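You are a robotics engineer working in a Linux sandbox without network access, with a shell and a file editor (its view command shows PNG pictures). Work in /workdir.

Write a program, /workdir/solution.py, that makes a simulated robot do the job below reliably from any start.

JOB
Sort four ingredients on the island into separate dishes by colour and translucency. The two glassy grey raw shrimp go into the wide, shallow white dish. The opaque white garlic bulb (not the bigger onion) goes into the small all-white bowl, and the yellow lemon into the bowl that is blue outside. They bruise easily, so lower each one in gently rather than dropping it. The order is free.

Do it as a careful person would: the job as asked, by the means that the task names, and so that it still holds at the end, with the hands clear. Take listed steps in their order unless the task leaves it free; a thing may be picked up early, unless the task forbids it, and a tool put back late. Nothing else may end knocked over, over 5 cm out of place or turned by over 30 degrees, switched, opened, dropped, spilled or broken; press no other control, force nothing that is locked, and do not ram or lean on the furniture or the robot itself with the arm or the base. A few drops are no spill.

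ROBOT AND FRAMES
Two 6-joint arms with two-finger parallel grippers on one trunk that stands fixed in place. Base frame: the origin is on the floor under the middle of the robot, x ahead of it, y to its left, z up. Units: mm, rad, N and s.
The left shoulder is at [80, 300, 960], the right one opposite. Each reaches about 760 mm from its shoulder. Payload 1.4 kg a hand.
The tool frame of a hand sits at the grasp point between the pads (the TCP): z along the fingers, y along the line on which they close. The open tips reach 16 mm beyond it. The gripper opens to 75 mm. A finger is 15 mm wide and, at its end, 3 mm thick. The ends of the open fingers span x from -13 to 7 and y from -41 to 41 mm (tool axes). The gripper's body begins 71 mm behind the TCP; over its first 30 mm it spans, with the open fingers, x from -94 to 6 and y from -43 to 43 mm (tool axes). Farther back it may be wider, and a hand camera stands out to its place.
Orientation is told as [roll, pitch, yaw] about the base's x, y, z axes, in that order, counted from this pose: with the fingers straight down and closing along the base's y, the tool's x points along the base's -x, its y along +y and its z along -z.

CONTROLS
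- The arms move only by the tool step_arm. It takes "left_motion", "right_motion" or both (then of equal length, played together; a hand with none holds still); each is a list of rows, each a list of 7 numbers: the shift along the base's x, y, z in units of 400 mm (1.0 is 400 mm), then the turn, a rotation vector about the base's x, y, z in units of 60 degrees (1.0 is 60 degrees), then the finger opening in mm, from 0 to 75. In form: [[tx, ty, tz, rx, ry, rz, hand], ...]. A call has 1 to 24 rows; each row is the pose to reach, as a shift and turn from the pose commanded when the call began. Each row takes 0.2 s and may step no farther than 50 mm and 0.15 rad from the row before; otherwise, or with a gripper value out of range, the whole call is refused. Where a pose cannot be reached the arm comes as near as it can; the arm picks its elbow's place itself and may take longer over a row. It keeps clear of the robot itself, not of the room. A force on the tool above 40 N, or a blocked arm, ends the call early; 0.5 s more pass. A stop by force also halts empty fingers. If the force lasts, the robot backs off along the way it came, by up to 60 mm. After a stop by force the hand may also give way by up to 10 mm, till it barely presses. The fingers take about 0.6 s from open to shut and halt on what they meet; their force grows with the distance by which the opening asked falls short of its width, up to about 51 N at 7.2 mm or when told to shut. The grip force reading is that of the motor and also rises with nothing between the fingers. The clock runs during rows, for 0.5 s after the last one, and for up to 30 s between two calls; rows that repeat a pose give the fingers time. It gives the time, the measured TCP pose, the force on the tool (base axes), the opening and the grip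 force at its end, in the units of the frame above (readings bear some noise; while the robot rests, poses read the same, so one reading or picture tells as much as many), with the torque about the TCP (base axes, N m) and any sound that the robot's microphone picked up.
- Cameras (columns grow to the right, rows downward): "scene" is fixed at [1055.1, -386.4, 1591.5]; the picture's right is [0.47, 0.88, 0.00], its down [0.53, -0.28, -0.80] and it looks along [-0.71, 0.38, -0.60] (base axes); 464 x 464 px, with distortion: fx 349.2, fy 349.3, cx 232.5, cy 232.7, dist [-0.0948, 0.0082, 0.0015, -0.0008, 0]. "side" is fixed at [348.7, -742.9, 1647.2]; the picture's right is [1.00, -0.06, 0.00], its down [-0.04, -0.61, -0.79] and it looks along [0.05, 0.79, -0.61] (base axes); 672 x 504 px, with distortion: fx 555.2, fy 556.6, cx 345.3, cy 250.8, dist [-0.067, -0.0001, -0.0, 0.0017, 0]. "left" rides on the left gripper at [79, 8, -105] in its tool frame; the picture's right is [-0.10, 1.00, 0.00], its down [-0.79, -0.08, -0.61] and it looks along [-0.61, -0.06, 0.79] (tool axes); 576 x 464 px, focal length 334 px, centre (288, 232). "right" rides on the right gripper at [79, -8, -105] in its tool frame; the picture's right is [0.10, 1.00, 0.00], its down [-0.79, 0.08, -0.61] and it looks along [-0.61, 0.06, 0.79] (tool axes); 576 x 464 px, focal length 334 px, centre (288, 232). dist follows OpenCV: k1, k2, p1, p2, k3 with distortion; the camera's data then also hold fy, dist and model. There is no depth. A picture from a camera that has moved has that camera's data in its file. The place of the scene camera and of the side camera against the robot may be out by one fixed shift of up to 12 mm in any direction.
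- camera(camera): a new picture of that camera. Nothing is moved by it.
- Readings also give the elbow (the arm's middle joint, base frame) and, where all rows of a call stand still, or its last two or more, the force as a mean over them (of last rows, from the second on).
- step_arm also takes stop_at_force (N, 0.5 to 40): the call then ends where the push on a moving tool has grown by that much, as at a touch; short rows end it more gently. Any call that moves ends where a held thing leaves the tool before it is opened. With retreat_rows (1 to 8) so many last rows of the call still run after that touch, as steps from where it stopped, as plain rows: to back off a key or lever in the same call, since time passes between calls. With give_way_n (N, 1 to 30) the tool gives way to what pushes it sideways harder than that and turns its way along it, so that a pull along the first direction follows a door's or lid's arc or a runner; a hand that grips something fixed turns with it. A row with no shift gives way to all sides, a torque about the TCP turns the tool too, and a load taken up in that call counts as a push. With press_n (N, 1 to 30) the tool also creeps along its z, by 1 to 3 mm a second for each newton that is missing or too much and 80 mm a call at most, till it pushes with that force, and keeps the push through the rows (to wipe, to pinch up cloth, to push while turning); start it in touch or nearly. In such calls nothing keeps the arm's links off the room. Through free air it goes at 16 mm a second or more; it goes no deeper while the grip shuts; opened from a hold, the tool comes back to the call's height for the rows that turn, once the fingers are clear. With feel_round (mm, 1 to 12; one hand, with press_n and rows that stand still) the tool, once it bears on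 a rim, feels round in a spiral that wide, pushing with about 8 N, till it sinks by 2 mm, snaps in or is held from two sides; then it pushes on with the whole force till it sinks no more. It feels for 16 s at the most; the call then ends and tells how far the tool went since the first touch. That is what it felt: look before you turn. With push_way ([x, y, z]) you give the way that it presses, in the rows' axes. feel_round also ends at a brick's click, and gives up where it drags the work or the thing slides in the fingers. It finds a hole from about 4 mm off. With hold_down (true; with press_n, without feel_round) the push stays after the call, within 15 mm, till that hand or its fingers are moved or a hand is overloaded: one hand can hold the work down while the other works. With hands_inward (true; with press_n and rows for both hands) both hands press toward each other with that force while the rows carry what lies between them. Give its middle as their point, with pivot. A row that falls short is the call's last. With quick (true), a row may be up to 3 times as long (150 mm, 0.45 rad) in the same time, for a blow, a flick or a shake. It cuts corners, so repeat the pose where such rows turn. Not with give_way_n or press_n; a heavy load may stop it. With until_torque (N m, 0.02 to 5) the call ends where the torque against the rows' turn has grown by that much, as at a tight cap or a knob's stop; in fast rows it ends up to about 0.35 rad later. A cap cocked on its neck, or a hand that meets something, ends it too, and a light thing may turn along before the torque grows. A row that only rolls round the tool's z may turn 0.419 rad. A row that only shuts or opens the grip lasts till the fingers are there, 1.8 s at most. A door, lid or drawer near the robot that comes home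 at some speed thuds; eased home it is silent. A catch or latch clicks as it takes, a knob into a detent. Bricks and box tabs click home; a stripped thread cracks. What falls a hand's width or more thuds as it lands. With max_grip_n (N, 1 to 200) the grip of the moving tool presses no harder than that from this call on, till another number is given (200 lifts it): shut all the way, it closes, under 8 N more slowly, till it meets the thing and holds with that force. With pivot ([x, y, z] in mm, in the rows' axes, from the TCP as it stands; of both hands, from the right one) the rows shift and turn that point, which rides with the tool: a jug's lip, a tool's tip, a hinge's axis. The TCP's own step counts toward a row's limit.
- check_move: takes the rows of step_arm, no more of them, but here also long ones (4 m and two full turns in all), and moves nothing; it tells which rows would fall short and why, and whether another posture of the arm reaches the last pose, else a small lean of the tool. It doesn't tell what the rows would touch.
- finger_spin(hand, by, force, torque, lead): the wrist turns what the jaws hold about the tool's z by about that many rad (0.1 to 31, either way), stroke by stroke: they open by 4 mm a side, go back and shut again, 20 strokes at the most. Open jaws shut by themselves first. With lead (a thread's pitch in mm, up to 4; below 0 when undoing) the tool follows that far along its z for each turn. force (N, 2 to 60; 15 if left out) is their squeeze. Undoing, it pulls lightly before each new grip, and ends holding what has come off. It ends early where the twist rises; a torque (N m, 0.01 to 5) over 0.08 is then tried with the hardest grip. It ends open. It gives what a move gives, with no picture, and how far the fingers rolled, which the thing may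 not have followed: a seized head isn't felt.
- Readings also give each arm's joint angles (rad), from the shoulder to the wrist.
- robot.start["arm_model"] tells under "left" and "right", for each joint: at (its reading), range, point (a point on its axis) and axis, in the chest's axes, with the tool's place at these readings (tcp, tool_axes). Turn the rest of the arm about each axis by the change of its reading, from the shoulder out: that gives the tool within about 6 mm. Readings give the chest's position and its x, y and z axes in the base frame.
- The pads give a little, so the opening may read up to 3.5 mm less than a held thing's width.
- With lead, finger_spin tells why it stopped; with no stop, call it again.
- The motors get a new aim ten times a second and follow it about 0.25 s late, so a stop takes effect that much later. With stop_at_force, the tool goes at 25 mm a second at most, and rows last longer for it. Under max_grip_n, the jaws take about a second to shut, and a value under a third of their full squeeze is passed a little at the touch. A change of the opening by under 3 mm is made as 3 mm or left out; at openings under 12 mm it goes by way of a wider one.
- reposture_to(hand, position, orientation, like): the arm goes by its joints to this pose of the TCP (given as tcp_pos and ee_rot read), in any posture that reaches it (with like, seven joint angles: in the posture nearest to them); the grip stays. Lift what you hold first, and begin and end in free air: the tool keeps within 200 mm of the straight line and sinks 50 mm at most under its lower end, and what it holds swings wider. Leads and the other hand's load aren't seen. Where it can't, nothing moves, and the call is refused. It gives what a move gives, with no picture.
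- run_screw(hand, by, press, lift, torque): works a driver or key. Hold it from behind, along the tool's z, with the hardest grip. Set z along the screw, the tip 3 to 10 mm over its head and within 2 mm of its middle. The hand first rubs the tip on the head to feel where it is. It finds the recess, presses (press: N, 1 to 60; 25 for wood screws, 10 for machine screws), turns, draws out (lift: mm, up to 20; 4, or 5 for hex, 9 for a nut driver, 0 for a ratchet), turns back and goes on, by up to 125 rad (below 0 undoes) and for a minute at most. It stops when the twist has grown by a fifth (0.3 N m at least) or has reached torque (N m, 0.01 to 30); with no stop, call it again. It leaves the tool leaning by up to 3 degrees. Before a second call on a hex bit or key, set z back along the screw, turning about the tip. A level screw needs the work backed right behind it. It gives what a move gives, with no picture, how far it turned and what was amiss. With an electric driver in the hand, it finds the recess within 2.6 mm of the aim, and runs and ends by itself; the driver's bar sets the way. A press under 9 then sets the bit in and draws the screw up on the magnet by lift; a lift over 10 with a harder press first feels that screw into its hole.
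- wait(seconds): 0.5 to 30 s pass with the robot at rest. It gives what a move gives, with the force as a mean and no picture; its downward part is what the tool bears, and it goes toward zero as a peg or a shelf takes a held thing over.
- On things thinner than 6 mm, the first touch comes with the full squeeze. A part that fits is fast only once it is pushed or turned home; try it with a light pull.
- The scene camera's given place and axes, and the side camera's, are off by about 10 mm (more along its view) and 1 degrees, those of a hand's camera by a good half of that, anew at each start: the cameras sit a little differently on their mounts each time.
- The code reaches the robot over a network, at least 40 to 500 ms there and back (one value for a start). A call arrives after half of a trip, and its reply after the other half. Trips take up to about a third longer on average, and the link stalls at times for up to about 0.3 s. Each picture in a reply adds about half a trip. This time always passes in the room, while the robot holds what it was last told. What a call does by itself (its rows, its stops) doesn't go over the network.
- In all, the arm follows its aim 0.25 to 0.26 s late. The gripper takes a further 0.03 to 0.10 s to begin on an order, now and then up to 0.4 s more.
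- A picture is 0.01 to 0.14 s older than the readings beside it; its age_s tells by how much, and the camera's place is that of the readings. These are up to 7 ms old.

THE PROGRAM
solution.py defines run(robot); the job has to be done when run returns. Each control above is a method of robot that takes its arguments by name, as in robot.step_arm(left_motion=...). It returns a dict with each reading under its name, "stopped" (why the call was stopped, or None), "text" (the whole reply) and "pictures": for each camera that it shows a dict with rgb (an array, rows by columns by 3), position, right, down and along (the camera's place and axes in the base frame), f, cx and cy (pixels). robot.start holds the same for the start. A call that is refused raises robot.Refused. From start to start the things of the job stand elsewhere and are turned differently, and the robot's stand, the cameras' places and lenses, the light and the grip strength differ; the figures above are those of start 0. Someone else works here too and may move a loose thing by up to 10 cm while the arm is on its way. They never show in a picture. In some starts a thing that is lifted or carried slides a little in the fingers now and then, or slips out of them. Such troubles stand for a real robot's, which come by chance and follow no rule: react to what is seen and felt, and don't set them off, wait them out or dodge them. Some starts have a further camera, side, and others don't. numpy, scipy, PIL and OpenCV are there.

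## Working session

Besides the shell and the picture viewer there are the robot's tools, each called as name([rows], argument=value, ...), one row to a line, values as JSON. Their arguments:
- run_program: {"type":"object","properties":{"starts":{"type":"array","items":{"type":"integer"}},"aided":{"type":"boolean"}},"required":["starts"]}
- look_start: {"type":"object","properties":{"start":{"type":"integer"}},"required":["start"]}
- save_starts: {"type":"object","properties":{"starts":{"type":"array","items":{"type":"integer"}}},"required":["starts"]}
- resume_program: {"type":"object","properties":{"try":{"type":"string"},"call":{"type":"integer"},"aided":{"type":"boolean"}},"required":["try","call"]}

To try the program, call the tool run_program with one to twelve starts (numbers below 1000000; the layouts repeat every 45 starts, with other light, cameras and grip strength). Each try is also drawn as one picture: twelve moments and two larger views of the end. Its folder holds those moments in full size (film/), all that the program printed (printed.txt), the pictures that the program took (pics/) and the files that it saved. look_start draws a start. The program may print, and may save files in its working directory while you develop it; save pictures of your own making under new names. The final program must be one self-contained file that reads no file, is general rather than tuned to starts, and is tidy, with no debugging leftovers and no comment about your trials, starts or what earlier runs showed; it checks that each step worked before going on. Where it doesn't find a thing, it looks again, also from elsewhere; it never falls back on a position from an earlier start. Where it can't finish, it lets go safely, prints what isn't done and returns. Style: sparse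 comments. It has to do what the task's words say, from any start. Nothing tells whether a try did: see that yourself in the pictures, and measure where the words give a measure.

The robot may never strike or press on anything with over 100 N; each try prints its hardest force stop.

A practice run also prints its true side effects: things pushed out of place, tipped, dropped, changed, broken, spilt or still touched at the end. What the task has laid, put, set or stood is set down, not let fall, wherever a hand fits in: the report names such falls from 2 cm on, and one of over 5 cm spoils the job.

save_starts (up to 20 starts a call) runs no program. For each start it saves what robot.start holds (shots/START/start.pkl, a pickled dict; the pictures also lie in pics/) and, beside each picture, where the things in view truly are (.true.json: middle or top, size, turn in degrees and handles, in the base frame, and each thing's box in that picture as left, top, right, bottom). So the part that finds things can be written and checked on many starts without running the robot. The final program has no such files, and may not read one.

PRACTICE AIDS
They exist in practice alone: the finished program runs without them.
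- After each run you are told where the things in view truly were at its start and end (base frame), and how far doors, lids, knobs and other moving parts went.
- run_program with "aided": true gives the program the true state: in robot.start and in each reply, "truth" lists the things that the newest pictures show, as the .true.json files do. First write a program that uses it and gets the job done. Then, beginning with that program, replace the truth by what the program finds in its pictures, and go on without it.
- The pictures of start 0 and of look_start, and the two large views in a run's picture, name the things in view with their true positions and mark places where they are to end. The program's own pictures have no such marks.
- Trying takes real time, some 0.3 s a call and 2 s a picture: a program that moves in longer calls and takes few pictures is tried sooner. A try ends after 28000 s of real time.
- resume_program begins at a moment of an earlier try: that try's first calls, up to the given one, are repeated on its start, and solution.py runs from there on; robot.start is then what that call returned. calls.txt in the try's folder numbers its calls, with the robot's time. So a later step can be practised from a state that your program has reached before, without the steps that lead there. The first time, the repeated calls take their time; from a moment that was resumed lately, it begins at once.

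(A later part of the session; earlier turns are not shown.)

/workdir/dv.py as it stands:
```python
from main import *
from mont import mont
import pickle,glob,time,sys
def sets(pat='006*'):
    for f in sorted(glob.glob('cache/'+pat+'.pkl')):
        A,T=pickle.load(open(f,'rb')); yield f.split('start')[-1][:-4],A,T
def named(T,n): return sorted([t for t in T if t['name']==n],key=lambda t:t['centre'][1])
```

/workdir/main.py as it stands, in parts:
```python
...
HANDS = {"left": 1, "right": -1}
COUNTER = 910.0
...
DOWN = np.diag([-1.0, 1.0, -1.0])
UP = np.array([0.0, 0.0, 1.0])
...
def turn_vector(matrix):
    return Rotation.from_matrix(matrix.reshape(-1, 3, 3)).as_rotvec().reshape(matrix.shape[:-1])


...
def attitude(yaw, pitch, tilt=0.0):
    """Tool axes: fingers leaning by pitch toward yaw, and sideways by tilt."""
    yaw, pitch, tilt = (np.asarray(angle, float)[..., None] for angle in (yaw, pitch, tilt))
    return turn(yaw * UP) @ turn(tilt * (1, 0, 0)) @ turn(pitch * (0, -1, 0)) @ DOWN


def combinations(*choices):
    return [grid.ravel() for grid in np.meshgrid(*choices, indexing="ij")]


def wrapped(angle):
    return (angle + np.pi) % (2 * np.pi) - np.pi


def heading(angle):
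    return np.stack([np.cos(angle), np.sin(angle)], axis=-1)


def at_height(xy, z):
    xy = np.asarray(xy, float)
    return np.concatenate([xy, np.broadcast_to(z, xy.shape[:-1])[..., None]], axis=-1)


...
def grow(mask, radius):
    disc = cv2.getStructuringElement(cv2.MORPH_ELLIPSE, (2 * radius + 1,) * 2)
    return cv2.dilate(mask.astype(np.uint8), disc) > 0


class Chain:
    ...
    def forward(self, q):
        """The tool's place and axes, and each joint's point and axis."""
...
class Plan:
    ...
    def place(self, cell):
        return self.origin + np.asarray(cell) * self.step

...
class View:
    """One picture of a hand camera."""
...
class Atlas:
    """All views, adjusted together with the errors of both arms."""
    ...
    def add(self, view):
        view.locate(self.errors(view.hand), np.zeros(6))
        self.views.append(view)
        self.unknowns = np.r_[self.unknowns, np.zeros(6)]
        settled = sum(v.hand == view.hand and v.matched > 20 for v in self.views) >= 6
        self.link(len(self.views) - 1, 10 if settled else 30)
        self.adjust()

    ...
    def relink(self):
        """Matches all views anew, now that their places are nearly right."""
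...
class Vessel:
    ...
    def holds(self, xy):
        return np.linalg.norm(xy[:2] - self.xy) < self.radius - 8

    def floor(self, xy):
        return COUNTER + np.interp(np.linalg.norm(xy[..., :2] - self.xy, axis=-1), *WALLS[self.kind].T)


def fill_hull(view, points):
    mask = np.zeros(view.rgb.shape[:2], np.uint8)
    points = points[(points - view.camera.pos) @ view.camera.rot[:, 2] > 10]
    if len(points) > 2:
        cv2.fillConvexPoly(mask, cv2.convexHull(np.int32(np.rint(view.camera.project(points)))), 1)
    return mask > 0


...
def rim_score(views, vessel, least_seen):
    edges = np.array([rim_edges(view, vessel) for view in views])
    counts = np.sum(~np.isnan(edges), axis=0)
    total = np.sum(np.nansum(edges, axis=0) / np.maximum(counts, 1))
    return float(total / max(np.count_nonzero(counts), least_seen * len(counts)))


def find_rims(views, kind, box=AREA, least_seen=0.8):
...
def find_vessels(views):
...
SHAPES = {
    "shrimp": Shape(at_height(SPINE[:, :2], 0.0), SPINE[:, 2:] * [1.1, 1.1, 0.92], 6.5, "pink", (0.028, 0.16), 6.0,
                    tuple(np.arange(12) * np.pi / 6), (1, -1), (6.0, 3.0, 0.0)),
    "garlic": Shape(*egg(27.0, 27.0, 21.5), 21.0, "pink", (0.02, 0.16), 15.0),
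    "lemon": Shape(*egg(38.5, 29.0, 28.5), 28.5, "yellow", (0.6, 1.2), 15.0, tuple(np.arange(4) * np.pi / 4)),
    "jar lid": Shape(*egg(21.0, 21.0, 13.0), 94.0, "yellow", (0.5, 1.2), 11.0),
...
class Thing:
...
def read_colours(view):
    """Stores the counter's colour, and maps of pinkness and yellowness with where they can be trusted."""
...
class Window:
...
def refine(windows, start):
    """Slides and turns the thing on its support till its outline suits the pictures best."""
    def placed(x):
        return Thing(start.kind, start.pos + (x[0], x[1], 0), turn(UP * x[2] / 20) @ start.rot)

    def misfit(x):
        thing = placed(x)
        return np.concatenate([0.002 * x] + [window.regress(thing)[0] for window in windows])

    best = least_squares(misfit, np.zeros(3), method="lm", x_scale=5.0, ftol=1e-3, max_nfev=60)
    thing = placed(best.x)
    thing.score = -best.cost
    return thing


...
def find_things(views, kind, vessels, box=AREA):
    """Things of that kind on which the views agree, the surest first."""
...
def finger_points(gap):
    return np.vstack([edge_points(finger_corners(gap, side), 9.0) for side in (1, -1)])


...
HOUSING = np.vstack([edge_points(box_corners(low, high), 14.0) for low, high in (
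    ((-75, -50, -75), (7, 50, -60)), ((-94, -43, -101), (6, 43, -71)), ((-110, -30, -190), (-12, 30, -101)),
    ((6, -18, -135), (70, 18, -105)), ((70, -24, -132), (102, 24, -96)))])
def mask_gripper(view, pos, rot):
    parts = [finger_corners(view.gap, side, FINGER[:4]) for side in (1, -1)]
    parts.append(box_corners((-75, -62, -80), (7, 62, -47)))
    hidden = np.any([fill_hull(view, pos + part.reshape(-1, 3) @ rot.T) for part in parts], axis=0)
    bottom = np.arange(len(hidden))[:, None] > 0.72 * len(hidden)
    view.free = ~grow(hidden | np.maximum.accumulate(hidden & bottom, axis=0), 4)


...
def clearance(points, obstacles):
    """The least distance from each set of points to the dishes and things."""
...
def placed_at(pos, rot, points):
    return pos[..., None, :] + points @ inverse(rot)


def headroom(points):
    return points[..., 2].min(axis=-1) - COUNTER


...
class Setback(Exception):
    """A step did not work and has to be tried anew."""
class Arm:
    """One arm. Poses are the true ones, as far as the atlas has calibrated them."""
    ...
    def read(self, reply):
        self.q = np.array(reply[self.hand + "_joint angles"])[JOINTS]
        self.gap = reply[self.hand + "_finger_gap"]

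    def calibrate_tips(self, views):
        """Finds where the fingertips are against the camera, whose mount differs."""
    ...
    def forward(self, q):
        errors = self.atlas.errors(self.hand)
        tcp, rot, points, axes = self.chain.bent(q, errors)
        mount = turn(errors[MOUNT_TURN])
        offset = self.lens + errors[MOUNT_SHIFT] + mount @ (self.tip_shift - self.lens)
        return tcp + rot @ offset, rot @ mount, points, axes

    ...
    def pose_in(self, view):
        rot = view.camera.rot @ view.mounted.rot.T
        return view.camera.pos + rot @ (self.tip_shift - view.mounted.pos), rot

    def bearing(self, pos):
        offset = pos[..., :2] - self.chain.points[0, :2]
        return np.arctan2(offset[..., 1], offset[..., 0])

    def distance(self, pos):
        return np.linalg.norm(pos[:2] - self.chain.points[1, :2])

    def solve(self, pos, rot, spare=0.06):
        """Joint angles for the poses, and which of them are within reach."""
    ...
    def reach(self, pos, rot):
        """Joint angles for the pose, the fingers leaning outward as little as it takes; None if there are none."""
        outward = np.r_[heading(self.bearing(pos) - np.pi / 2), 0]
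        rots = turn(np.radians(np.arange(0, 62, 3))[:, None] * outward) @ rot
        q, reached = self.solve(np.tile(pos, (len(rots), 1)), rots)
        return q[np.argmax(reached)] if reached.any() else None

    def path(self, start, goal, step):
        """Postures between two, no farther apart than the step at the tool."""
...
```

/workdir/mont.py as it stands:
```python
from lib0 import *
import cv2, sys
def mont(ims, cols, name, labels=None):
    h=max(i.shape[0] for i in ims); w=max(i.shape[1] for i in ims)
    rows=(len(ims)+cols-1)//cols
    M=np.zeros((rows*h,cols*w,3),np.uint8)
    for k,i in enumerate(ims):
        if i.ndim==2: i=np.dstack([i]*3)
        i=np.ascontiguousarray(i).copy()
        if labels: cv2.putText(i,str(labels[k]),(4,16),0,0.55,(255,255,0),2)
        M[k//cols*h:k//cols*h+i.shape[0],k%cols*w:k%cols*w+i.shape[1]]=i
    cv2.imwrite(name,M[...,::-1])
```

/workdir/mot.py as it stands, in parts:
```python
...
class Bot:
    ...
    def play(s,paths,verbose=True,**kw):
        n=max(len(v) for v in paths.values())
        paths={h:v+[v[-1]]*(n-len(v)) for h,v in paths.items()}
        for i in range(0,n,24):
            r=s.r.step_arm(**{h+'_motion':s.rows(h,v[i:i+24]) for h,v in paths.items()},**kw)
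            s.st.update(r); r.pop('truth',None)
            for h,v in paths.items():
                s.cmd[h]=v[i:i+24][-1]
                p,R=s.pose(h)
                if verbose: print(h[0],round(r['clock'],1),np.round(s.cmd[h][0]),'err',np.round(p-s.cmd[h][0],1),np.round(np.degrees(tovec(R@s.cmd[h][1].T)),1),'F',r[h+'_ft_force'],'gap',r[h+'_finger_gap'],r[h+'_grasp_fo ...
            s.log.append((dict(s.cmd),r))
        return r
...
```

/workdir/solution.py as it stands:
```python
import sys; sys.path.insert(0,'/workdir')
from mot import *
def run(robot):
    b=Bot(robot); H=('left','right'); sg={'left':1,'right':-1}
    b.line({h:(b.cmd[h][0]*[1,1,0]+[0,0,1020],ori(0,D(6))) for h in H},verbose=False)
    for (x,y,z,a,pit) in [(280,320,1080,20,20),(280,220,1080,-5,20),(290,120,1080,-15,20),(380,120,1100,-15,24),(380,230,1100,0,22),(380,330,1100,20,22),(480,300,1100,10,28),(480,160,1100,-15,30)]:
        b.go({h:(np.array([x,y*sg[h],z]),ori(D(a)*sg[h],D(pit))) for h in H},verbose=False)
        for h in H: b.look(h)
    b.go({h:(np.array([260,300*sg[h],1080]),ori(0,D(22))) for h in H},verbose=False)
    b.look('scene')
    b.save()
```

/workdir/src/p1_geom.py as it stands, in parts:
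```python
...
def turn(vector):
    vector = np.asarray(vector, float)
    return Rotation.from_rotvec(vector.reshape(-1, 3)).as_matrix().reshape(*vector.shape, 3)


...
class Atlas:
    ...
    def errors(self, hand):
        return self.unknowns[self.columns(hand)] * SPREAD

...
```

```bash
cd /workdir && cat > src/p4_plan.py <<'E'
# ---------------------------------------------------------------- planning

@dataclass
class Recipe:
    """Where a kind of ingredient goes and how it is gripped."""
    count: int
    vessel: str
    opening: float
    force: float
    widths: tuple
    standoff: float


RECIPES = {
    "shrimp": Recipe(2, "dish", 48.0, 4.0, (5.0, 42.0), 32.0),
    "garlic": Recipe(1, "white bowl", 75.0, 12.0, (36.0, 66.0), 52.0),
    "lemon": Recipe(1, "blue bowl", 75.0, 14.0, (48.0, 69.0), 55.0),
}


@dataclass
class Target:
    """A pose of the hand, the joint angles for it, and those for a short way before it."""
    pos: np.ndarray
    rot: np.ndarray
    q: np.ndarray
    before: np.ndarray
    spot: np.ndarray
    cost: float


def grip_spots(thing):
    """Spots where the pads may take the thing, the hand's yaw for each, and its cost."""
    if thing.kind == "shrimp":
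        index, half, skew = combinations(np.arange(1, 6), (0, np.pi), (-0.2, 0, 0.2))
        spine = SHAPES["shrimp"].middles @ thing.rot.T
        along = spine[index + 1] - spine[index - 1]
        yaws = np.arctan2(along[:, 1], along[:, 0]) + half + skew
        return thing.pos + spine[index], yaws, 2.0 * np.abs(index - 3) + 15 * np.abs(skew)
    if thing.kind == "lemon":
        half, skew = combinations((0, np.pi), (-0.2, -0.1, 0, 0.1, 0.2))
        return np.tile(thing.pos, (len(half), 1)), thing.yaw + half + skew, 150 * skew ** 2
    return np.tile(thing.pos, (24, 1)), np.arange(24) * np.pi / 12, np.zeros(24)


def way_out(rot):
    """Up and back from a grip, along the faces of the pads."""
    way = UP - rot[..., 2] - rot[..., 1] * rot[..., 2:, 1]
    return way / np.linalg.norm(way, axis=-1, keepdims=True)


def plan_grip(arm, thing, vessel, obstacles, earlier=None):
    recipe, flat = RECIPES[thing.kind], thing.kind == "shrimp"
    spots, yaws, costs = grip_spots(thing)
    index, pitch, tilt = combinations(np.arange(len(yaws)), np.radians(np.arange(-20, 51, 10)),
                                      np.radians([-18, -9, 0, 9, 18]) * (0.67 if flat else 1))
    swivel = np.abs(wrapped(yaws[index] - arm.bearing(thing.pos)))
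    far = arm.distance(vessel.xy)
    best_pitch = 0.2 if flat else np.interp(far, (500, 700), (0.3, 0.7))
    cost = costs[index] + 4 * swivel + 10 * np.abs(pitch - best_pitch) + (35 if flat else 14) * np.abs(tilt)
    rot = attitude(yaws[index], pitch, tilt)
    pos = spots[index] - rot @ ((0, 0, 10) if flat else (-3, 0, np.interp(far, (600, 700), (0, 5))))
    bottom = thing.pos[2] - SHAPES[thing.kind].rise
    rise = bottom + (1.5 if flat else 4) - placed_at(pos, rot, finger_points(recipe.opening))[..., 2].min(axis=1)
    pos[:, 2] += rise if flat else np.maximum(rise, 0)
    cost += 0 if flat else np.maximum(rise, 0)
    if earlier is not None:
        cost += 8 * np.linalg.norm(turn_vector(rot @ earlier.rot.T), axis=1)

    kept = np.flatnonzero(swivel < 2.2)
    kept = kept[np.argsort(cost[kept])]
    best = None
    for batch in np.array_split(kept, len(kept) // 80 + 1):
        if best is not None and best.cost < cost[batch[0]]:
            break
        q, reached = arm.solve(pos[batch], rot[batch])
        before, also = arm.solve(pos[batch] + recipe.standoff * way_out(rot[batch]), rot[batch])
        hull = arm.hull(np.linspace(q, before, 3), recipe.opening)
        room = np.minimum(clearance(hull, obstacles).min(axis=0), 4 * headroom(hull[0, :, -len(HOUSING) - 10:]) / 5)
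        total = np.where(reached & also & (room > 1), cost[batch] + 1.2 * np.maximum(16 - room, 0), np.inf)
        i = np.argmin(total)
        if total[i] < (np.inf if best is None else best.cost):
            best = Target(pos[batch[i]], rot[batch[i]], q[i], before[i], spots[index[batch[i]]], total[i])
    return best


def release_spots(arm, vessel):
    """Where in the dish the thing may be set down, and what each place costs."""
    if vessel.kind == "dish":
        offsets = np.stack(combinations(np.arange(-60, 61, 20), np.arange(-60, 61, 20)), axis=1)
        offsets = offsets[np.linalg.norm(offsets, axis=1) < 65]
        return vessel.xy + offsets, 0.08 * np.linalg.norm(offsets - (-10, 35 * HANDS[arm.hand]), axis=1)
    short = np.arange(0, 36, 5.0)
    return vessel.xy - short[:, None] * heading(arm.bearing(vessel.xy)), 0.25 * short


def plan_release(arm, held, opening, vessel, obstacles, grip_pitch):
    """The lowest pose over the dish's floor at which the fingers can open."""
    spots, costs = release_spots(arm, vessel)
    swivels, pitches = np.radians([-30, -15, 0, 15, 30]), np.radians(np.arange(0, 76, 4 if len(spots) < 10 else 8))
    index, swivel, pitch = combinations(np.arange(len(spots)), swivels, pitches)
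    rot = attitude(arm.bearing(vessel.xy) + swivel, pitch)
    pos = at_height(spots[index], COUNTER) - rot @ held.pos
    skin = placed_at(pos, rot, held.skin())
    pos[:, 2] += np.max(vessel.floor(skin) - skin[..., 2], axis=1) + 2
    reached = arm.solve(pos, rot, 0.03)[1]
    cost = costs[index] + 4 * np.abs(swivel) + 5 * np.abs(pitch - grip_pitch)
    kept, extra = combinations(np.flatnonzero(reached), (0, 2, 4, 7, 10, 14, 19, 25, 32))
    pos, rot, cost = pos[kept] + extra[:, None] * UP, rot[kept], cost[kept] + extra

    neighbours = [other for other in obstacles if other is not vessel]
    order = np.argsort(cost)
    best = None
    for batch in np.array_split(order, len(order) // 150 + 1) if len(order) else ():
        if best is not None and best.cost < cost[batch[0]]:
            break
        q, reached = arm.solve(pos[batch], rot[batch], 0.03)
        hull = arm.hull(q, opening)
        above_tips = hull[:, np.r_[finger_points(opening)[:, 2] < 0, np.ones(len(HOUSING) + 10, bool)]]
        room = np.min([clearance(above_tips, obstacles), clearance(hull, obstacles) + 4, headroom(above_tips) - 4,
                       clearance(placed_at(pos[batch], rot[batch], held.skin()), neighbours) - 4], axis=0)
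        total = np.where(reached & (room > 3), cost[batch] + 2.5 * np.maximum(7 - room, 0), np.inf)
        for i in np.argsort(total)[:3]:
            if total[i] >= (np.inf if best is None else best.cost):
                break
            at, axes = pos[batch[i]], rot[batch[i]]
            lift = vessel.top + 20 - placed_at(at, axes, held.skin())[:, 2].min()
            before = arm.reach(at + max(lift, 20) * UP - np.r_[6 * heading(arm.bearing(at)), 0], axes)
            if before is not None:
                best = Target(at, axes, q[i], before, at + axes @ held.pos, total[i])
    return best


def plan_route(arm, goal, obstacles):
    """Postures by way of which the hand and its load get to the goal, no higher than need be."""
    def room(postures):
        points = arm.hull(postures, arm.gap)
        if arm.held is not None:
            points = np.concatenate([points, placed_at(*arm.forward(postures)[:2], arm.held.skin())], axis=1)
        return np.minimum(clearance(points, obstacles), headroom(points))

    ends = np.array([arm.q, goal])
    needed = min(16, room(ends).min() - 1)
    tcps, rots = arm.forward(ends)[:2]
    tried = []
    for height in (0, 990, 1015, 1040, 1070, 1100):
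        stops = [arm.reach(at_height(tcp[:2], height), rot) for tcp, rot in zip(tcps, rots) if tcp[2] < height - 5]
        stops = [stop for stop in stops if stop is not None] + [goal]
        least = room(np.vstack([arm.path(a, b, 12.0) for a, b in zip([arm.q] + stops, stops)])).min()
        if least >= needed:
            return stops
        tried.append((least, stops))
    return max(tried, key=lambda option: option[0])[1]
E
cat > src/p5_job.py <<'E'
# ---------------------------------------------------------------- the job

# Poses of the left hand from which the counter is searched: x, y, z, yaw, pitch. The right hand mirrors them.
SURVEY = ((280, 320, 1080, 20, 20), (265, 440, 1085, 25, 20), (280, 220, 1080, -5, 20), (290, 120, 1080, -15, 20),
          (380, 120, 1100, -15, 24), (380, 230, 1100, 0, 22), (380, 340, 1110, 25, 24), (480, 300, 1100, 10, 30),
          (480, 160, 1100, -15, 30))
PARKED = (260, 340, 1080, 0, 22)
HOVER = 1040.0


class Sorter:
    def __init__(self, robot):
        self.robot, self.atlas = robot, Atlas()
        self.arms = [Arm(robot.start, hand, self.atlas) for hand in HANDS]
        self.vessels, self.jars, self.loose, self.placed = {}, [], [], []

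    # ---- moving

    def drive(self, routes, step=30.0, **options):
        """Takes each arm through its postures; returns why that ended early, if it did."""
        paths = {}
        for arm, stops in routes.items():
            stops = [np.clip(stop + arm.trim, arm.chain.low, arm.chain.high) for stop in stops]
            paths[arm] = np.vstack([arm.path(a, b, step) for a, b in zip([arm.sent] + stops, stops)])
        count = max(len(path) for path in paths.values())
        for first in range(0, count, 24):
            rows = np.arange(first, min(first + 24, count))
            parts = {arm: path[np.minimum(rows, len(path) - 1)] for arm, path in paths.items()}
            reply = self.robot.step_arm(**{arm.hand + "_motion": arm.rows(part) for arm, part in parts.items()},
                                        **options)
            trouble = reply["stopped"] or next((key for key in reply if "out of reach" in key), None)
            for arm in self.arms:
                arm.read(reply)
            for arm, part in parts.items():
                arm.sent = arm.q if trouble else part[-1]
                arm.trim = arm.trim * (not trouble)
                log('  drive', arm.hand[0], len(part), arm.pose[0].round(1), 'miss', (arm.pose[0] - arm.forward(part[-1] - arm.trim)[0]).round(1), 'F', reply[arm.hand + '_ft_force'], 'gap', arm.gap, reply[arm.hand + '_grasp_force'], trouble or '')  #DBG
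            if trouble:
                return trouble
        return None

    def move(self, arm, stops, step=30.0, **options):
        trouble = self.drive({arm: stops}, step, **options)
        if trouble:
            raise Setback(trouble)

    def travel(self, arm, goal, skip=None):
        if goal is None:
            raise Setback("a pose is out of reach")
        arm.trim = np.zeros(6)
        self.move(arm, plan_route(arm, goal, self.obstacles(skip)), 30.0 if arm.held is None else 20.0)

    def settle(self, arm, goal, within=1.2):
        """Makes up for what the soft joints fall short."""
        for _ in range(3):
            (tcp, rot), (aim, aim_rot) = arm.pose, arm.forward(goal)[:2]
            if np.linalg.norm(tcp - aim) < within and np.linalg.norm(turn_vector(rot @ aim_rot.T)) < 0.02:
                return
            arm.trim = np.clip(arm.trim + 0.8 * (goal - arm.q), -0.05, 0.05)
            self.move(arm, [goal])

    def set_fingers(self, arm, opening, **options):
        arm.opening = opening
        self.move(arm, [arm.sent - arm.trim] * 3, **options)

    def both_to(self, x, y, z, yaw, pitch):
        routes = {}
        for arm in self.arms:
            side = HANDS[arm.hand]
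            goal = arm.reach(np.array([x, side * y, z], float), attitude(side * np.radians(yaw), np.radians(pitch)))
            arm.trim = np.zeros(6)
            routes[arm] = [arm.q if goal is None else goal]
        self.drive(routes)

    def rise(self, arm, height):
        """Backs the hand out upward from wherever it is."""
        tcp, rot = arm.pose
        if tcp[2] < height - 5:
            way = way_out(rot) if tcp[2] > COUNTER else UP
            stops = [arm.reach(tcp + 25 * way, rot), arm.reach(at_height((tcp + 25 * way)[:2], height), rot)]
            self.drive({arm: [stop for stop in stops if stop is not None] or [arm.q]}, 20.0)

    def park(self, arm):
        x, y, z, _, pitch = PARKED
        goal = arm.reach(np.array([x, HANDS[arm.hand] * y, z], float), attitude(0.0, np.radians(pitch)))
        if np.linalg.norm(arm.pose[0] - arm.forward(goal)[0]) > 30:
            self.travel(arm, goal)

    # ---- looking

    def obstacles(self, skip=None):
        return [*self.vessels.values(), *(t for t in self.jars + self.loose + self.placed if t is not skip)]

    def shoot(self, arm):
        picture = self.robot.camera(camera=arm.hand)["pictures"][arm.hand]
        view = View(picture, arm.hand, arm.chain, arm.q, arm.gap)
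        self.atlas.add(view)
        return view

    def prepare(self, arm, view):
        tcp, rot = arm.pose_in(view)
        mask_gripper(view, tcp, rot)
        read_colours(view)
        return view

    def look(self, arm):
        return self.prepare(arm, self.shoot(arm))

    def sweep(self):
        views = []
        for pose in SURVEY:
            self.both_to(*pose)
            views += [self.shoot(arm) for arm in self.arms]
        self.both_to(*PARKED)
        return views

    def survey(self):
        first = not self.atlas.views
        views = self.sweep()
        if first:
            self.atlas.relink()
        for arm in self.arms:
            own = [view for view in views if view.hand == arm.hand]
            if first:
                arm.calibrate_tips(own)
            for view in own:
                self.prepare(arm, view)
        self.vessels.update(find_vessels(views))
        vessels = list(self.vessels.values())
        self.jars = [lid for lid in find_things(views, "jar lid", vessels) if lid.score > 0.75]
        self.loose = []
        for kind, recipe in RECIPES.items():
            goal = self.vessels.get(recipe.vessel)
            found = [thing for thing in find_things(views, kind, vessels)
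                     if thing.score > 0.6 and min(arm.distance(thing.pos) for arm in self.arms) < 640
                     and not (goal and goal.holds(thing.pos))]
            log(kind, [(t.pos[:2].round().tolist(), round(t.score, 2)) for t in found])  #DBG
            self.loose += found[:self.missing(kind)]
        log('vessels', {k: (v.xy.round(1).tolist(), round(v.score, 2)) for k, v in self.vessels.items()}, 'jars', [j.pos[:2].round().tolist() for j in self.jars])  #DBG

    def missing(self, kind):
        return RECIPES[kind].count - sum(thing.kind == kind for thing in self.placed)

    def spot(self, views, thing, reach=140.0):
        """The thing as these views show it, at or near its last place."""
        vessels = list(self.vessels.values())
        others = [other for other in self.loose + self.placed if other is not thing]
        box = thing.pos[:2] + np.array([[-reach], [reach]])
        found = [t for t in find_things(views, thing.kind, vessels, box)
                 if t.score > 0.6 and all(np.linalg.norm((t.pos - other.pos)[:2]) > 32 for other in others)]
        log('  spot', thing.kind, [((t.pos - thing.pos).round(1).tolist(), round(np.degrees(wrapped(t.yaw - thing.yaw))), int(t.rot[2, 2]), round(t.score, 2)) for t in found])  #DBG
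        return max(found, key=lambda t: t.score + 0.15 * (np.linalg.norm(t.pos - thing.pos) < 20), default=None)

    def vantage(self, arm, xy, z, short, pitch, swivel=0.0):
        yaw = arm.bearing(xy) + swivel
        return arm.reach(at_height(xy - short * heading(yaw), z), attitude(yaw, pitch))

    def follow(self, arm, thing):
        """Updates the thing's place from a new picture; looks from farther off if it has gone."""
        seen = self.spot([self.look(arm)], thing)
        for swivel in (0.0, 0.5, -0.5):
            if seen is None:
                self.rise(arm, HOVER)
                self.travel(arm, self.vantage(arm, thing.pos[:2], 1105.0, 70.0, 0.4, swivel))
                seen = self.spot([self.look(arm)], thing)
        if seen is None:
            self.loose = [other for other in self.loose if other is not thing]
            raise Setback(f"the {thing.kind} is not where it was")
        thing.pos, thing.rot = seen.pos, seen.rot

    def follow_vessel(self, arm, view, name):
        """Updates the dish's place; tells whether the picture shows it."""
        old = self.vessels[name]
        others = [vessel for vessel in self.vessels.values() if vessel is not old]
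        for rim in find_rims([view], old.kind, old.xy + np.array([[-130.0], [130.0]]), 0.4):
            if all(np.linalg.norm(rim.xy - other.xy) > rim.radius + other.radius - 15 for other in others):
                log('  rim', name, (rim.xy - old.xy).round(1), round(rim.score, 2))  #DBG
                for thing in self.placed:
                    if old.holds(thing.pos):
                        thing.pos = thing.pos + np.r_[rim.xy - old.xy, 0]
                old.xy = rim.xy
                return True
        log('  rim', name, 'not seen', rim_score([view], old, 0.4))  #DBG
        return False

    # ---- handling

    def choose_arm(self, thing):
        vessel = self.vessels[RECIPES[thing.kind].vessel]
        spare = vessel.radius - 60
        return min(self.arms, key=lambda arm: max(arm.distance(thing.pos) + 110, arm.distance(vessel.xy) - spare))

    def grip_for(self, arm, thing, earlier=None):
        grip = plan_grip(arm, thing, self.vessels[RECIPES[thing.kind].vessel], self.obstacles(thing), earlier)
        if grip is None:
            raise Setback(f"there is no room to grip the {thing.kind}")
        log('  grip', grip.pos.round(1), np.degrees(Rotation.from_matrix(grip.rot @ DOWN).as_euler('xyz')).round(), round(grip.cost, 1))  #DBG
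        return grip

    def close_in(self, arm, thing):
        """Brings the hand to just before the grip, looking anew until the thing lies as planned."""
        grip = self.grip_for(arm, thing)
        self.travel(arm, arm.reach(at_height(arm.forward(grip.before)[0][:2], HOVER), grip.rot))
        for _ in range(6):
            self.follow(arm, thing)
            grip = self.grip_for(arm, thing, grip)
            (tcp, rot), aim = arm.pose, arm.forward(grip.before)[0]
            if np.linalg.norm(tcp - aim) < 9 and np.linalg.norm(turn_vector(rot @ grip.rot.T)) < 0.2:
                return grip
            self.travel(arm, grip.before)
        raise Setback(f"the {thing.kind} does not stay in place")

    def pick(self, arm, thing):
        recipe = RECIPES[thing.kind]
        grip = self.close_in(arm, thing)
        arm.opening = recipe.opening
        self.move(arm, [grip.before])
        self.settle(arm, grip.before)
        nearly = grip.q + (grip.before - grip.q) * 7 / recipe.standoff
        self.move(arm, [nearly], 8.0)
        self.settle(arm, nearly)
        self.move(arm, [grip.q], 4.0)
        self.settle(arm, grip.q)
        self.set_fingers(arm, 0.0, max_grip_n=recipe.force)
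        if not recipe.widths[0] < arm.gap < recipe.widths[1]:
            raise Setback(f"the fingers missed the {thing.kind}")
        tcp, rot = arm.pose
        centring = ((grip.spot - tcp) @ rot[:, 1]) * rot[:, 1]
        arm.held = Thing(thing.kind, (thing.pos - centring - tcp) @ rot, rot.T @ thing.rot)
        self.loose = [other for other in self.loose if other is not thing]
        self.move(arm, [grip.before], 10.0)
        self.check_hold(arm)
        return grip

    def check_hold(self, arm):
        if arm.gap < RECIPES[arm.held.kind].widths[0]:
            raise Setback(f"the {arm.held.kind} slipped out")

    def look_past_load(self, arm):
        view = self.look(arm)
        view.free &= ~grow(fill_hull(view, placed_at(*arm.pose_in(view), arm.held.skin())), 12)
        return view

    def put(self, arm, grip):
        kind = arm.held.kind
        name = RECIPES[kind].vessel
        vessel = self.vessels[name]
        self.travel(arm, self.vantage(arm, vessel.xy, vessel.top + 80, 80.0, 0.6))
        self.check_hold(arm)
        self.follow_vessel(arm, self.look_past_load(arm), name)
        opening = min(75.0, arm.gap + (12 if kind == "shrimp" else 9))
        release = plan_release(arm, arm.held, opening, vessel, self.obstacles(), np.arccos(-grip.rot[2, 2]))
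        if release is None:
            raise Setback(f"the {name} is out of reach")
        log('  release', release.pos.round(1), (release.spot - np.r_[vessel.xy, COUNTER]).round(1), np.degrees(Rotation.from_matrix(release.rot @ DOWN).as_euler('xyz')).round(), round(release.cost, 1))  #DBG
        self.travel(arm, release.before)
        self.settle(arm, release.before, 2.0)
        self.follow_vessel(arm, self.look_past_load(arm), name)
        nearly = release.q + (release.before - release.q) * 0.15
        self.move(arm, [nearly], 8.0)
        self.settle(arm, nearly, 1.5)
        self.move(arm, [release.q], 4.0)
        self.check_hold(arm)
        tcp, rot = arm.pose
        thing = Thing(kind, tcp + rot @ arm.held.pos, rot @ arm.held.rot)
        self.set_fingers(arm, opening)
        arm.held = None
        self.move(arm, [release.before], 10.0)
        arm.opening = 75.0
        self.travel(arm, self.vantage(arm, vessel.xy, 1105.0, 70.0, 0.5))
        seen = self.spot([self.look(arm)], thing, vessel.radius)
        self.placed.append(seen or thing)

    def recover(self, arm):
        arm.held = None
        arm.opening = min(75.0, arm.gap + 15)
        self.drive({arm: [arm.sent - arm.trim] * 3})
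        self.rise(arm, HOVER)
        arm.opening = 75.0

    def work(self):
        for arm in self.arms:
            self.rise(arm, 1020.0)
        surveys = 0
        for _ in range(12):
            if not any(map(self.missing, RECIPES)):
                break
            if not self.loose:
                if surveys == 3:
                    break
                surveys += 1
                self.both_to(*PARKED)
                self.survey()
                continue
            thing = self.loose[0]
            arm = self.choose_arm(thing)
            log('==', thing.kind, arm.hand, thing.pos.round())  #DBG
            try:
                for other in self.arms:
                    if other is not arm:
                        self.park(other)
                self.put(arm, self.pick(arm, thing))
            except Setback as setback:
                log('SETBACK', setback)  #DBG
                self.recover(arm)
                self.loose.sort(key=lambda other: other is thing)
        for arm in self.arms:
            self.park(arm)


def run(robot):
    sorter = Sorter(robot)
    robot.sorter = sorter  #DBG
    sorter.work()
    for kind in RECIPES:
        if sorter.missing(kind):
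            print(f"Not done: {sorter.missing(kind)} {kind} not in the {RECIPES[kind].vessel}.")
E
cat > build.sh <<'E'
#!/bin/bash
cd /workdir; python3 - <<'P'
import glob
s='\n\n'.join(open(f).read() for f in sorted(glob.glob('src/p*.py')))
open('main.py','w').write(s+'\n\ndef log(*a):\n    pass\n')
open('final.py','w').write(''.join(l for l in s.splitlines(True) if not l.rstrip().endswith('#DBG')))
P
E
cat > dev_solution.py <<'E'
import sys; sys.path.insert(0,'/workdir')
import main, pickle, traceback, numpy as np, time
np.set_printoptions(suppress=True, linewidth=200)
class Wrap:
    def __init__(s, robot):
        s.r=robot; s.start=robot.start; s.Refused=robot.Refused; s.calls=[]; s.f=open('log.txt','w'); s.truth={}; s.clock=0
    def note(s, name, kw, reply):
        s.clock=reply.get('clock',s.clock)
        s.calls.append((name,kw,dict(reply)))
        if reply.get('stopped') or 'sound' in str(list(reply)): s.log('   TEXT', reply.get('stopped'), [(k,v) for k,v in reply.items() if 'sound' in k or 'hear' in k])
        return reply
    def step_arm(s, **kw): return s.note('step_arm',kw,s.r.step_arm(**kw))
    def camera(s, **kw): return s.note('camera',kw,s.r.camera(**kw))
    def wait(s, **kw): return s.note('wait',kw,s.r.wait(**kw))
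    def log(s,*a):
        print(f'{len(s.calls):3d} {s.clock:5.1f}',*a,file=s.f,flush=True)
        if str(a[0]).startswith(('SETBACK','NOTE')): print(len(s.calls),*a)
def run(robot):
    w=Wrap(robot); main.log=w.log
    try: main.run(w)
    except Exception:
        traceback.print_exc(file=sys.stdout)
    cams=[(v.hand,v.camera,v.matched) for v in w.sorter.atlas.views]
    pickle.dump(dict(start=robot.start,calls=w.calls,cams=cams,unknowns=w.sorter.atlas.unknowns,tips={a.hand:(a.lens,a.tip_shift) for a in w.sorter.arms}),open('log.pkl','wb'))
E
cp dev_solution.py solution.py; ./build.sh
cat > t_plan.py <<'E'
from dv import *
import main
np.set_printoptions(suppress=True)
for n,A,T in sets():
    if n not in ('14','22','41'): continue
    for v in A.views: read_colours(v)
    S=Sorter.__new__(Sorter); S.atlas=A; S.arms=list(A.arms.values()); S.placed=[]; S.vessels=find_vessels(A.views); V=list(S.vessels.values())
    S.jars=[l for l in find_things(A.views,'jar lid',V) if l.score>0.75]
    S.loose=sum((find_things(A.views,k,V)[:r.count] for k,r in RECIPES.items()),[])
    main.log=print
    for th in list(S.loose):
        arm=S.choose_arm(th); t=time.time(); print(n,th.kind,arm.hand,th.pos.round(),round(np.degrees(th.yaw)))
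        g=S.grip_for(arm,th); t1=time.time()
        held=Thing(th.kind,(th.pos-g.pos)@g.rot,g.rot.T@th.rot); S.loose=[o for o in S.loose if o is not th]
        ves=S.vessels[RECIPES[th.kind].vessel]
        r=plan_release(arm,held,{'shrimp':28,'garlic':62,'lemon':66}[th.kind],ves,S.obstacles(),np.arccos(-g.rot[2,2]))
        if r is None: print('  none', arm.distance(ves.xy)); continue
        print('  release',round(arm.distance(ves.xy)), r.pos.round(1), (r.spot - np.r_[ves.xy, COUNTER]).round(1), np.degrees(Rotation.from_matrix(r.rot @ DOWN).as_euler('xyz')).round(), round(r.cost, 1),'t',round(t1-t,2),round(time.time()-t1,2))
        S.placed.append(Thing(th.kind,r.spot,r.rot@held.rot))
E
python3 t_plan.py
```

```text
14 shrimp right [ 453. -169.  916.] 95
  grip [ 444.9 -166.4  928.5] [  0. -10.  75.] 4.2
  release 527 [519.4 -54.  936.8] [  0.  -40.   15.1] [  0. -24.  31.] 2.1 t 0.14 0.33
14 shrimp left [425. 176. 916.] 118
  grip [416.1 178.2 928.5] [ -0. -10. -81.] 4.6
  release 549 [496.   17.4 938.7] [-20.  40.  18.] [ -0. -24. -34.] 2.1 t 0.12 0.23
14 garlic right [ 444. -339.  931.] 0
  grip [ 441.6 -339.1  931.4] [  0. -20.   0.] 2.2
  release 543 [ 618.2 -252.2  941.4] [ 0.   0.  31.6] [  0. -32.   5.] 1.8 t 0.07 0.13
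14 lemon left [566. 167. 938.] 10
  grip [560.9 166.3 940.4] [  0. -40.  10.] 1.7
  release 722 [754.  201.9 987.3] [-34.7   4.9  78.2] [  0. -68.  -8.] 11.2 t 0.06 0.16
22 shrimp right [ 360. -209.  916.] 113
  grip [ 352.4 -201.7  928.5] [ -0. -10.  73.] 6.2
  release 543 [ 540.6 -102.2  937.9] [-20.  -40.   15.2] [ -0. -24.  24.] 2.1 t 0.1 0.2
22 shrimp left [533. 270. 916.] -156
  grip [528.5 261.9 928.9] [  0. -20.   5.] 2.1
  release 610 [532.1 -33.5 938.5] [-20.   40.   17.5] [  0. -32. -36.] 1.9 t 0.08 0.23
22 garlic right [ 493. -401.  931.] 0
  grip [ 491.4 -398.5  930.8] [  0. -40. -60.] 8.5
  release 525 [ 597.2 -279.   941.5] [ 0.   0.  31.5] [  0. -32.   2.] 1.1 t 0.08 0.12
22 lemon left [404. 289. 938.] 4
  grip [400.9 288.4 938.1] [  0. -30.   4.] 0.7
  release 625 [659.8 209.6 986.9] [-34.6   5.2  78.1] [ -0. -44.  -9.] 10.0 t 0.06 0.29
41 shrimp left [590.  81. 916.] 79
  grip [589.3  94.2 928.3] [  0. -40.  18.] 11.8
  release 603 [490.1 -86.6 936.2] [-20.   40.   14.4] [  0. -40. -45.] 0.9 t 0.16 0.21
41 shrimp right [ 504. -379.  916.] 180
  grip [ 498.2 -385.9  928.5] [ -0. -10. -19.] 0.9
  release 463 [ 499.  -182.2  936.2] [  0.  -40.   14.1] [ 0. -8. 21.] 1.1 t 0.07 0.15
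41 garlic right [ 493. -520.  931.] 0
  grip [ 490.6 -518.3  931.4] [  0. -30. -30.] 2.0
  release 605 [ 657.5 -460.6  955.4] [ 0.   0.  45.7] [ -0. -44. -15.] 15.2 t 0.07 0.63
41 lemon left [448. 207. 938.] 141
  grip [443.3 210.9 940.4] [  0. -40. -39.] 1.8
  release 713 [709.2  61.8 987.2] [-32.9  12.1  77.7] [ -0. -64. -20.] 10.8 t 0.06 0.15
```

```bash
cd /workdir && cat > t_g.py <<'E'
from dv import *
for n,A,T in sets():
    for v in A.views: read_colours(v)
    V=find_vessels(A.views)
    tr=np.array([named(T,'shrimp dish')[0]['centre'][:2]]+[x['centre'][:2] for x in named(T,'cereal bowl')])
    es=np.array([V[k].xy for k in('dish','white bowl','blue bowl')])
    H=(tr-tr.mean(0)).T@(es-es.mean(0)); a=np.arctan2(H[0,1]-H[1,0],H[0,0]+H[1,1]); R=turn(UP*a)[:2,:2]
    f=lambda p:(np.array(p[:2])-tr.mean(0))@R.T+es.mean(0)
    print(n,np.degrees(a).round(1),[(f(arm.chain.points[0])-arm.chain.points[0,:2]-A.errors(h)[16:18]).round(1) for h,arm in A.arms.items()], (es-tr).round().tolist())
E
python3 t_g.py
```

```text
14 -1.9 [array([19.5, -5.6]), array([-5.9, -1.9])] [[6.0, -20.0], [-1.0, -22.0], [14.0, -28.0]]
17 0.0 [array([-0.9, -1.8]), array([-1.2, -0.2])] [[0.0, 0.0], [-1.0, -0.0], [-3.0, -2.0]]
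22 -1.3 [array([17.2,  2. ]), array([ 2. , -2.4])] [[8.0, -12.0], [3.0, -12.0], [14.0, -13.0]]
3 1.4 [array([-7.3, -2.7]), array([11.1, -1.7])] [[4.0, 8.0], [8.0, 10.0], [-3.0, 11.0]]
35 -2.0 [array([12.3, -3.7]), array([-13.6,  -3.4])] [[-6.0, -19.0], [-13.0, -22.0], [4.0, -26.0]]
37 -0.1 [array([ 0.6, -7.2]), array([ -1.5, -10.6])] [[1.0, -10.0], [-1.0, -10.0], [-1.0, -9.0]]
41 -0.3 [array([ 3.5, -3. ]), array([ 0.3, -1.7])] [[1.0, -5.0], [-1.0, -5.0], [2.0, -5.0]]
5 0.9 [array([-11.8,  -4.6]), array([ 0.7, -3.7])] [[-10.0, 1.0], [-6.0, 4.0], [-11.0, 7.0]]
56 -0.1 [array([ 5.1, -2.9]), array([3.2, 1. ])] [[4.0, -3.0], [4.0, -2.0], [5.0, -1.0]]
6 1.6 [array([-15.9,  -5.2]), array([ 2.2, -6.6])] [[-8.0, 5.0], [-1.0, 9.0], [-12.0, 15.0]]
```

```bash
cd /workdir && cat > t_g2.py <<'E'
from dv import *
np.set_printoptions(suppress=True,linewidth=200)
for n,A,T in sets():
    for v in A.views: read_colours(v)
    V=find_vessels(A.views)
    tr=np.array([named(T,'shrimp dish')[0]['centre'][:2]]+[x['centre'][:2] for x in named(T,'cereal bowl')])
    es=np.array([V[k].xy for k in('dish','white bowl','blue bowl')])
    H=(tr-tr.mean(0)).T@(es-es.mean(0)); a=np.arctan2(H[0,1]-H[1,0],H[0,0]+H[1,1]); R=turn(UP*a)
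    for h,arm in A.arms.items():
        E=[]
        for v in A.views:
            if v.hand!=h: continue
            p,r=arm.pose_in(v); p=R.T@(p-np.r_[es.mean(0),0])+np.r_[tr.mean(0),0]; r=R.T@r
            p0,r0,_,_=arm.chain.forward(v.q)
            E.append(np.r_[(p-p0)@r0,np.degrees(turn_vector(r0.T@r))])
        E=np.array(E)
        print(n,h,'mean',E.mean(0).round(1),'std',E.std(0).round(2))
        if n=='14': print(E.round(1))
E
python3 t_g2.py
```

```text
14 left mean [ 1.3 -3.3 -7.2  1.4 -4.1 -0.8] std [1.65 4.9  1.26 0.38 0.17 0.15]
[[ -0.7   1.8  -5.7   1.8  -4.2  -0.6]
 [  2.2  -5.1  -6.3   1.5  -4.2  -0.9]
 [  4.3 -11.   -6.3   1.8  -3.7  -1. ]
 [  2.8  -9.4  -7.8   1.3  -4.1  -0.7]
 [  1.5  -3.4  -7.2   1.3  -4.2  -0.7]
 [ -0.6   2.5  -6.4   1.6  -4.1  -0.8]
 [ -0.    2.3  -8.3   1.2  -4.2  -1. ]
 [  0.7  -4.4  -9.8   0.6  -4.3  -0.6]]
14 right mean [ 5.1 -0.6  0.9 -1.3  1.6 -3.2] std [0.49 2.2  0.81 0.23 0.1  0.15]
[[ 6.1  3.1 -0.2 -1.5  1.5 -3.3]
 [ 4.8 -0.8  0.2 -1.2  1.5 -3. ]
 [ 4.4 -3.5  1.2 -0.8  1.8 -3.3]
 [ 4.9 -2.   1.6 -1.1  1.7 -3.5]
 [ 4.8  0.2  0.8 -1.3  1.6 -3.3]
 [ 5.5  2.2  0.1 -1.5  1.6 -3.3]
 [ 5.4 -1.   1.7 -1.3  1.6 -3. ]
 [ 5.2 -3.2  2.2 -1.4  1.5 -3.1]]
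17 left mean [ 1.4  3.   0.5 -0.   0.6  2.8] std [0.55 0.97 0.28 0.23 0.11 0.15]
17 right mean [ 5.1  1.5 -0.   0.7  1.6  5.1] std [0.23 1.09 0.2  0.14 0.08 0.14]
22 left mean [ 2.4 -3.9 -5.1  0.3 -2.8  1.1] std [0.86 4.01 1.24 0.34 0.09 0.13]
22 right mean [ 3.2 -1.1 -0.4  0.8 -0.1 -3.4] std [0.74 1.2  0.27 0.07 0.2  0.11]
3 left mean [ 5.4  2.   2.8 -0.1  2.6 -0.3] std [0.98 2.6  0.89 0.46 0.08 0.19]
3 right mean [ 1.8  3.4 -4.2  1.3 -2.1  1.6] std [0.38 2.75 0.77 0.24 0.21 0.14]
35 left mean [ 4.7 -0.1 -5.4  1.2 -1.4 -1.4] std [1.05 2.91 0.6  0.23 0.1  0.12]
35 right mean [ 6.1 -6.6  3.7  2.4  3.8 -0.9] std [1.88 3.93 1.13 0.44 0.38 0.23]
37 left mean [ 0.4  3.7 -0.5 -0.7 -0.5 -1.3] std [1.5  1.41 0.62 0.11 0.16 0.11]
37 right mean [ 5.7  1.1  0.3  3.7  1.  -4.8] std [2.44 1.07 1.28 0.24 0.32 0.15]
41 left mean [ 5.  -0.5 -1.2  1.   0.6 -2.5] std [0.92 0.82 0.26 0.17 0.1  0.13]
41 right mean [ 5.3 -0.9  0.3  0.8  1.4 -5.1] std [0.42 0.82 0.43 0.27 0.12 0.14]
5 left mean [ 8.1  2.7  5.1  0.7  4.1 -2.6] std [1.37 3.95 0.72 0.59 0.09 0.24]
5 right mean [ 2.6  0.2  0.2  1.4  0.7 -1.1] std [0.75 0.85 0.51 0.21 0.18 0.17]
56 left mean [ 4.1 -1.1 -0.8 -0.3  0.2 -2. ] std [0.97 1.04 0.43 0.25 0.09 0.14]
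56 right mean [ 4.5  2.2 -2.5 -2.   0.2  4.4] std [0.44 1.3  0.27 0.12 0.1  0.12]
6 left mean [ 4.1  8.8  4.5 -2.1  3.4  2.4] std [1.59 4.46 0.95 0.41 0.25 0.2 ]
6 right mean [ 6.4  2.4 -1.5  0.4  0.3 -0.6] std [1.47 1.17 0.9  0.25 0.08 0.15]
```

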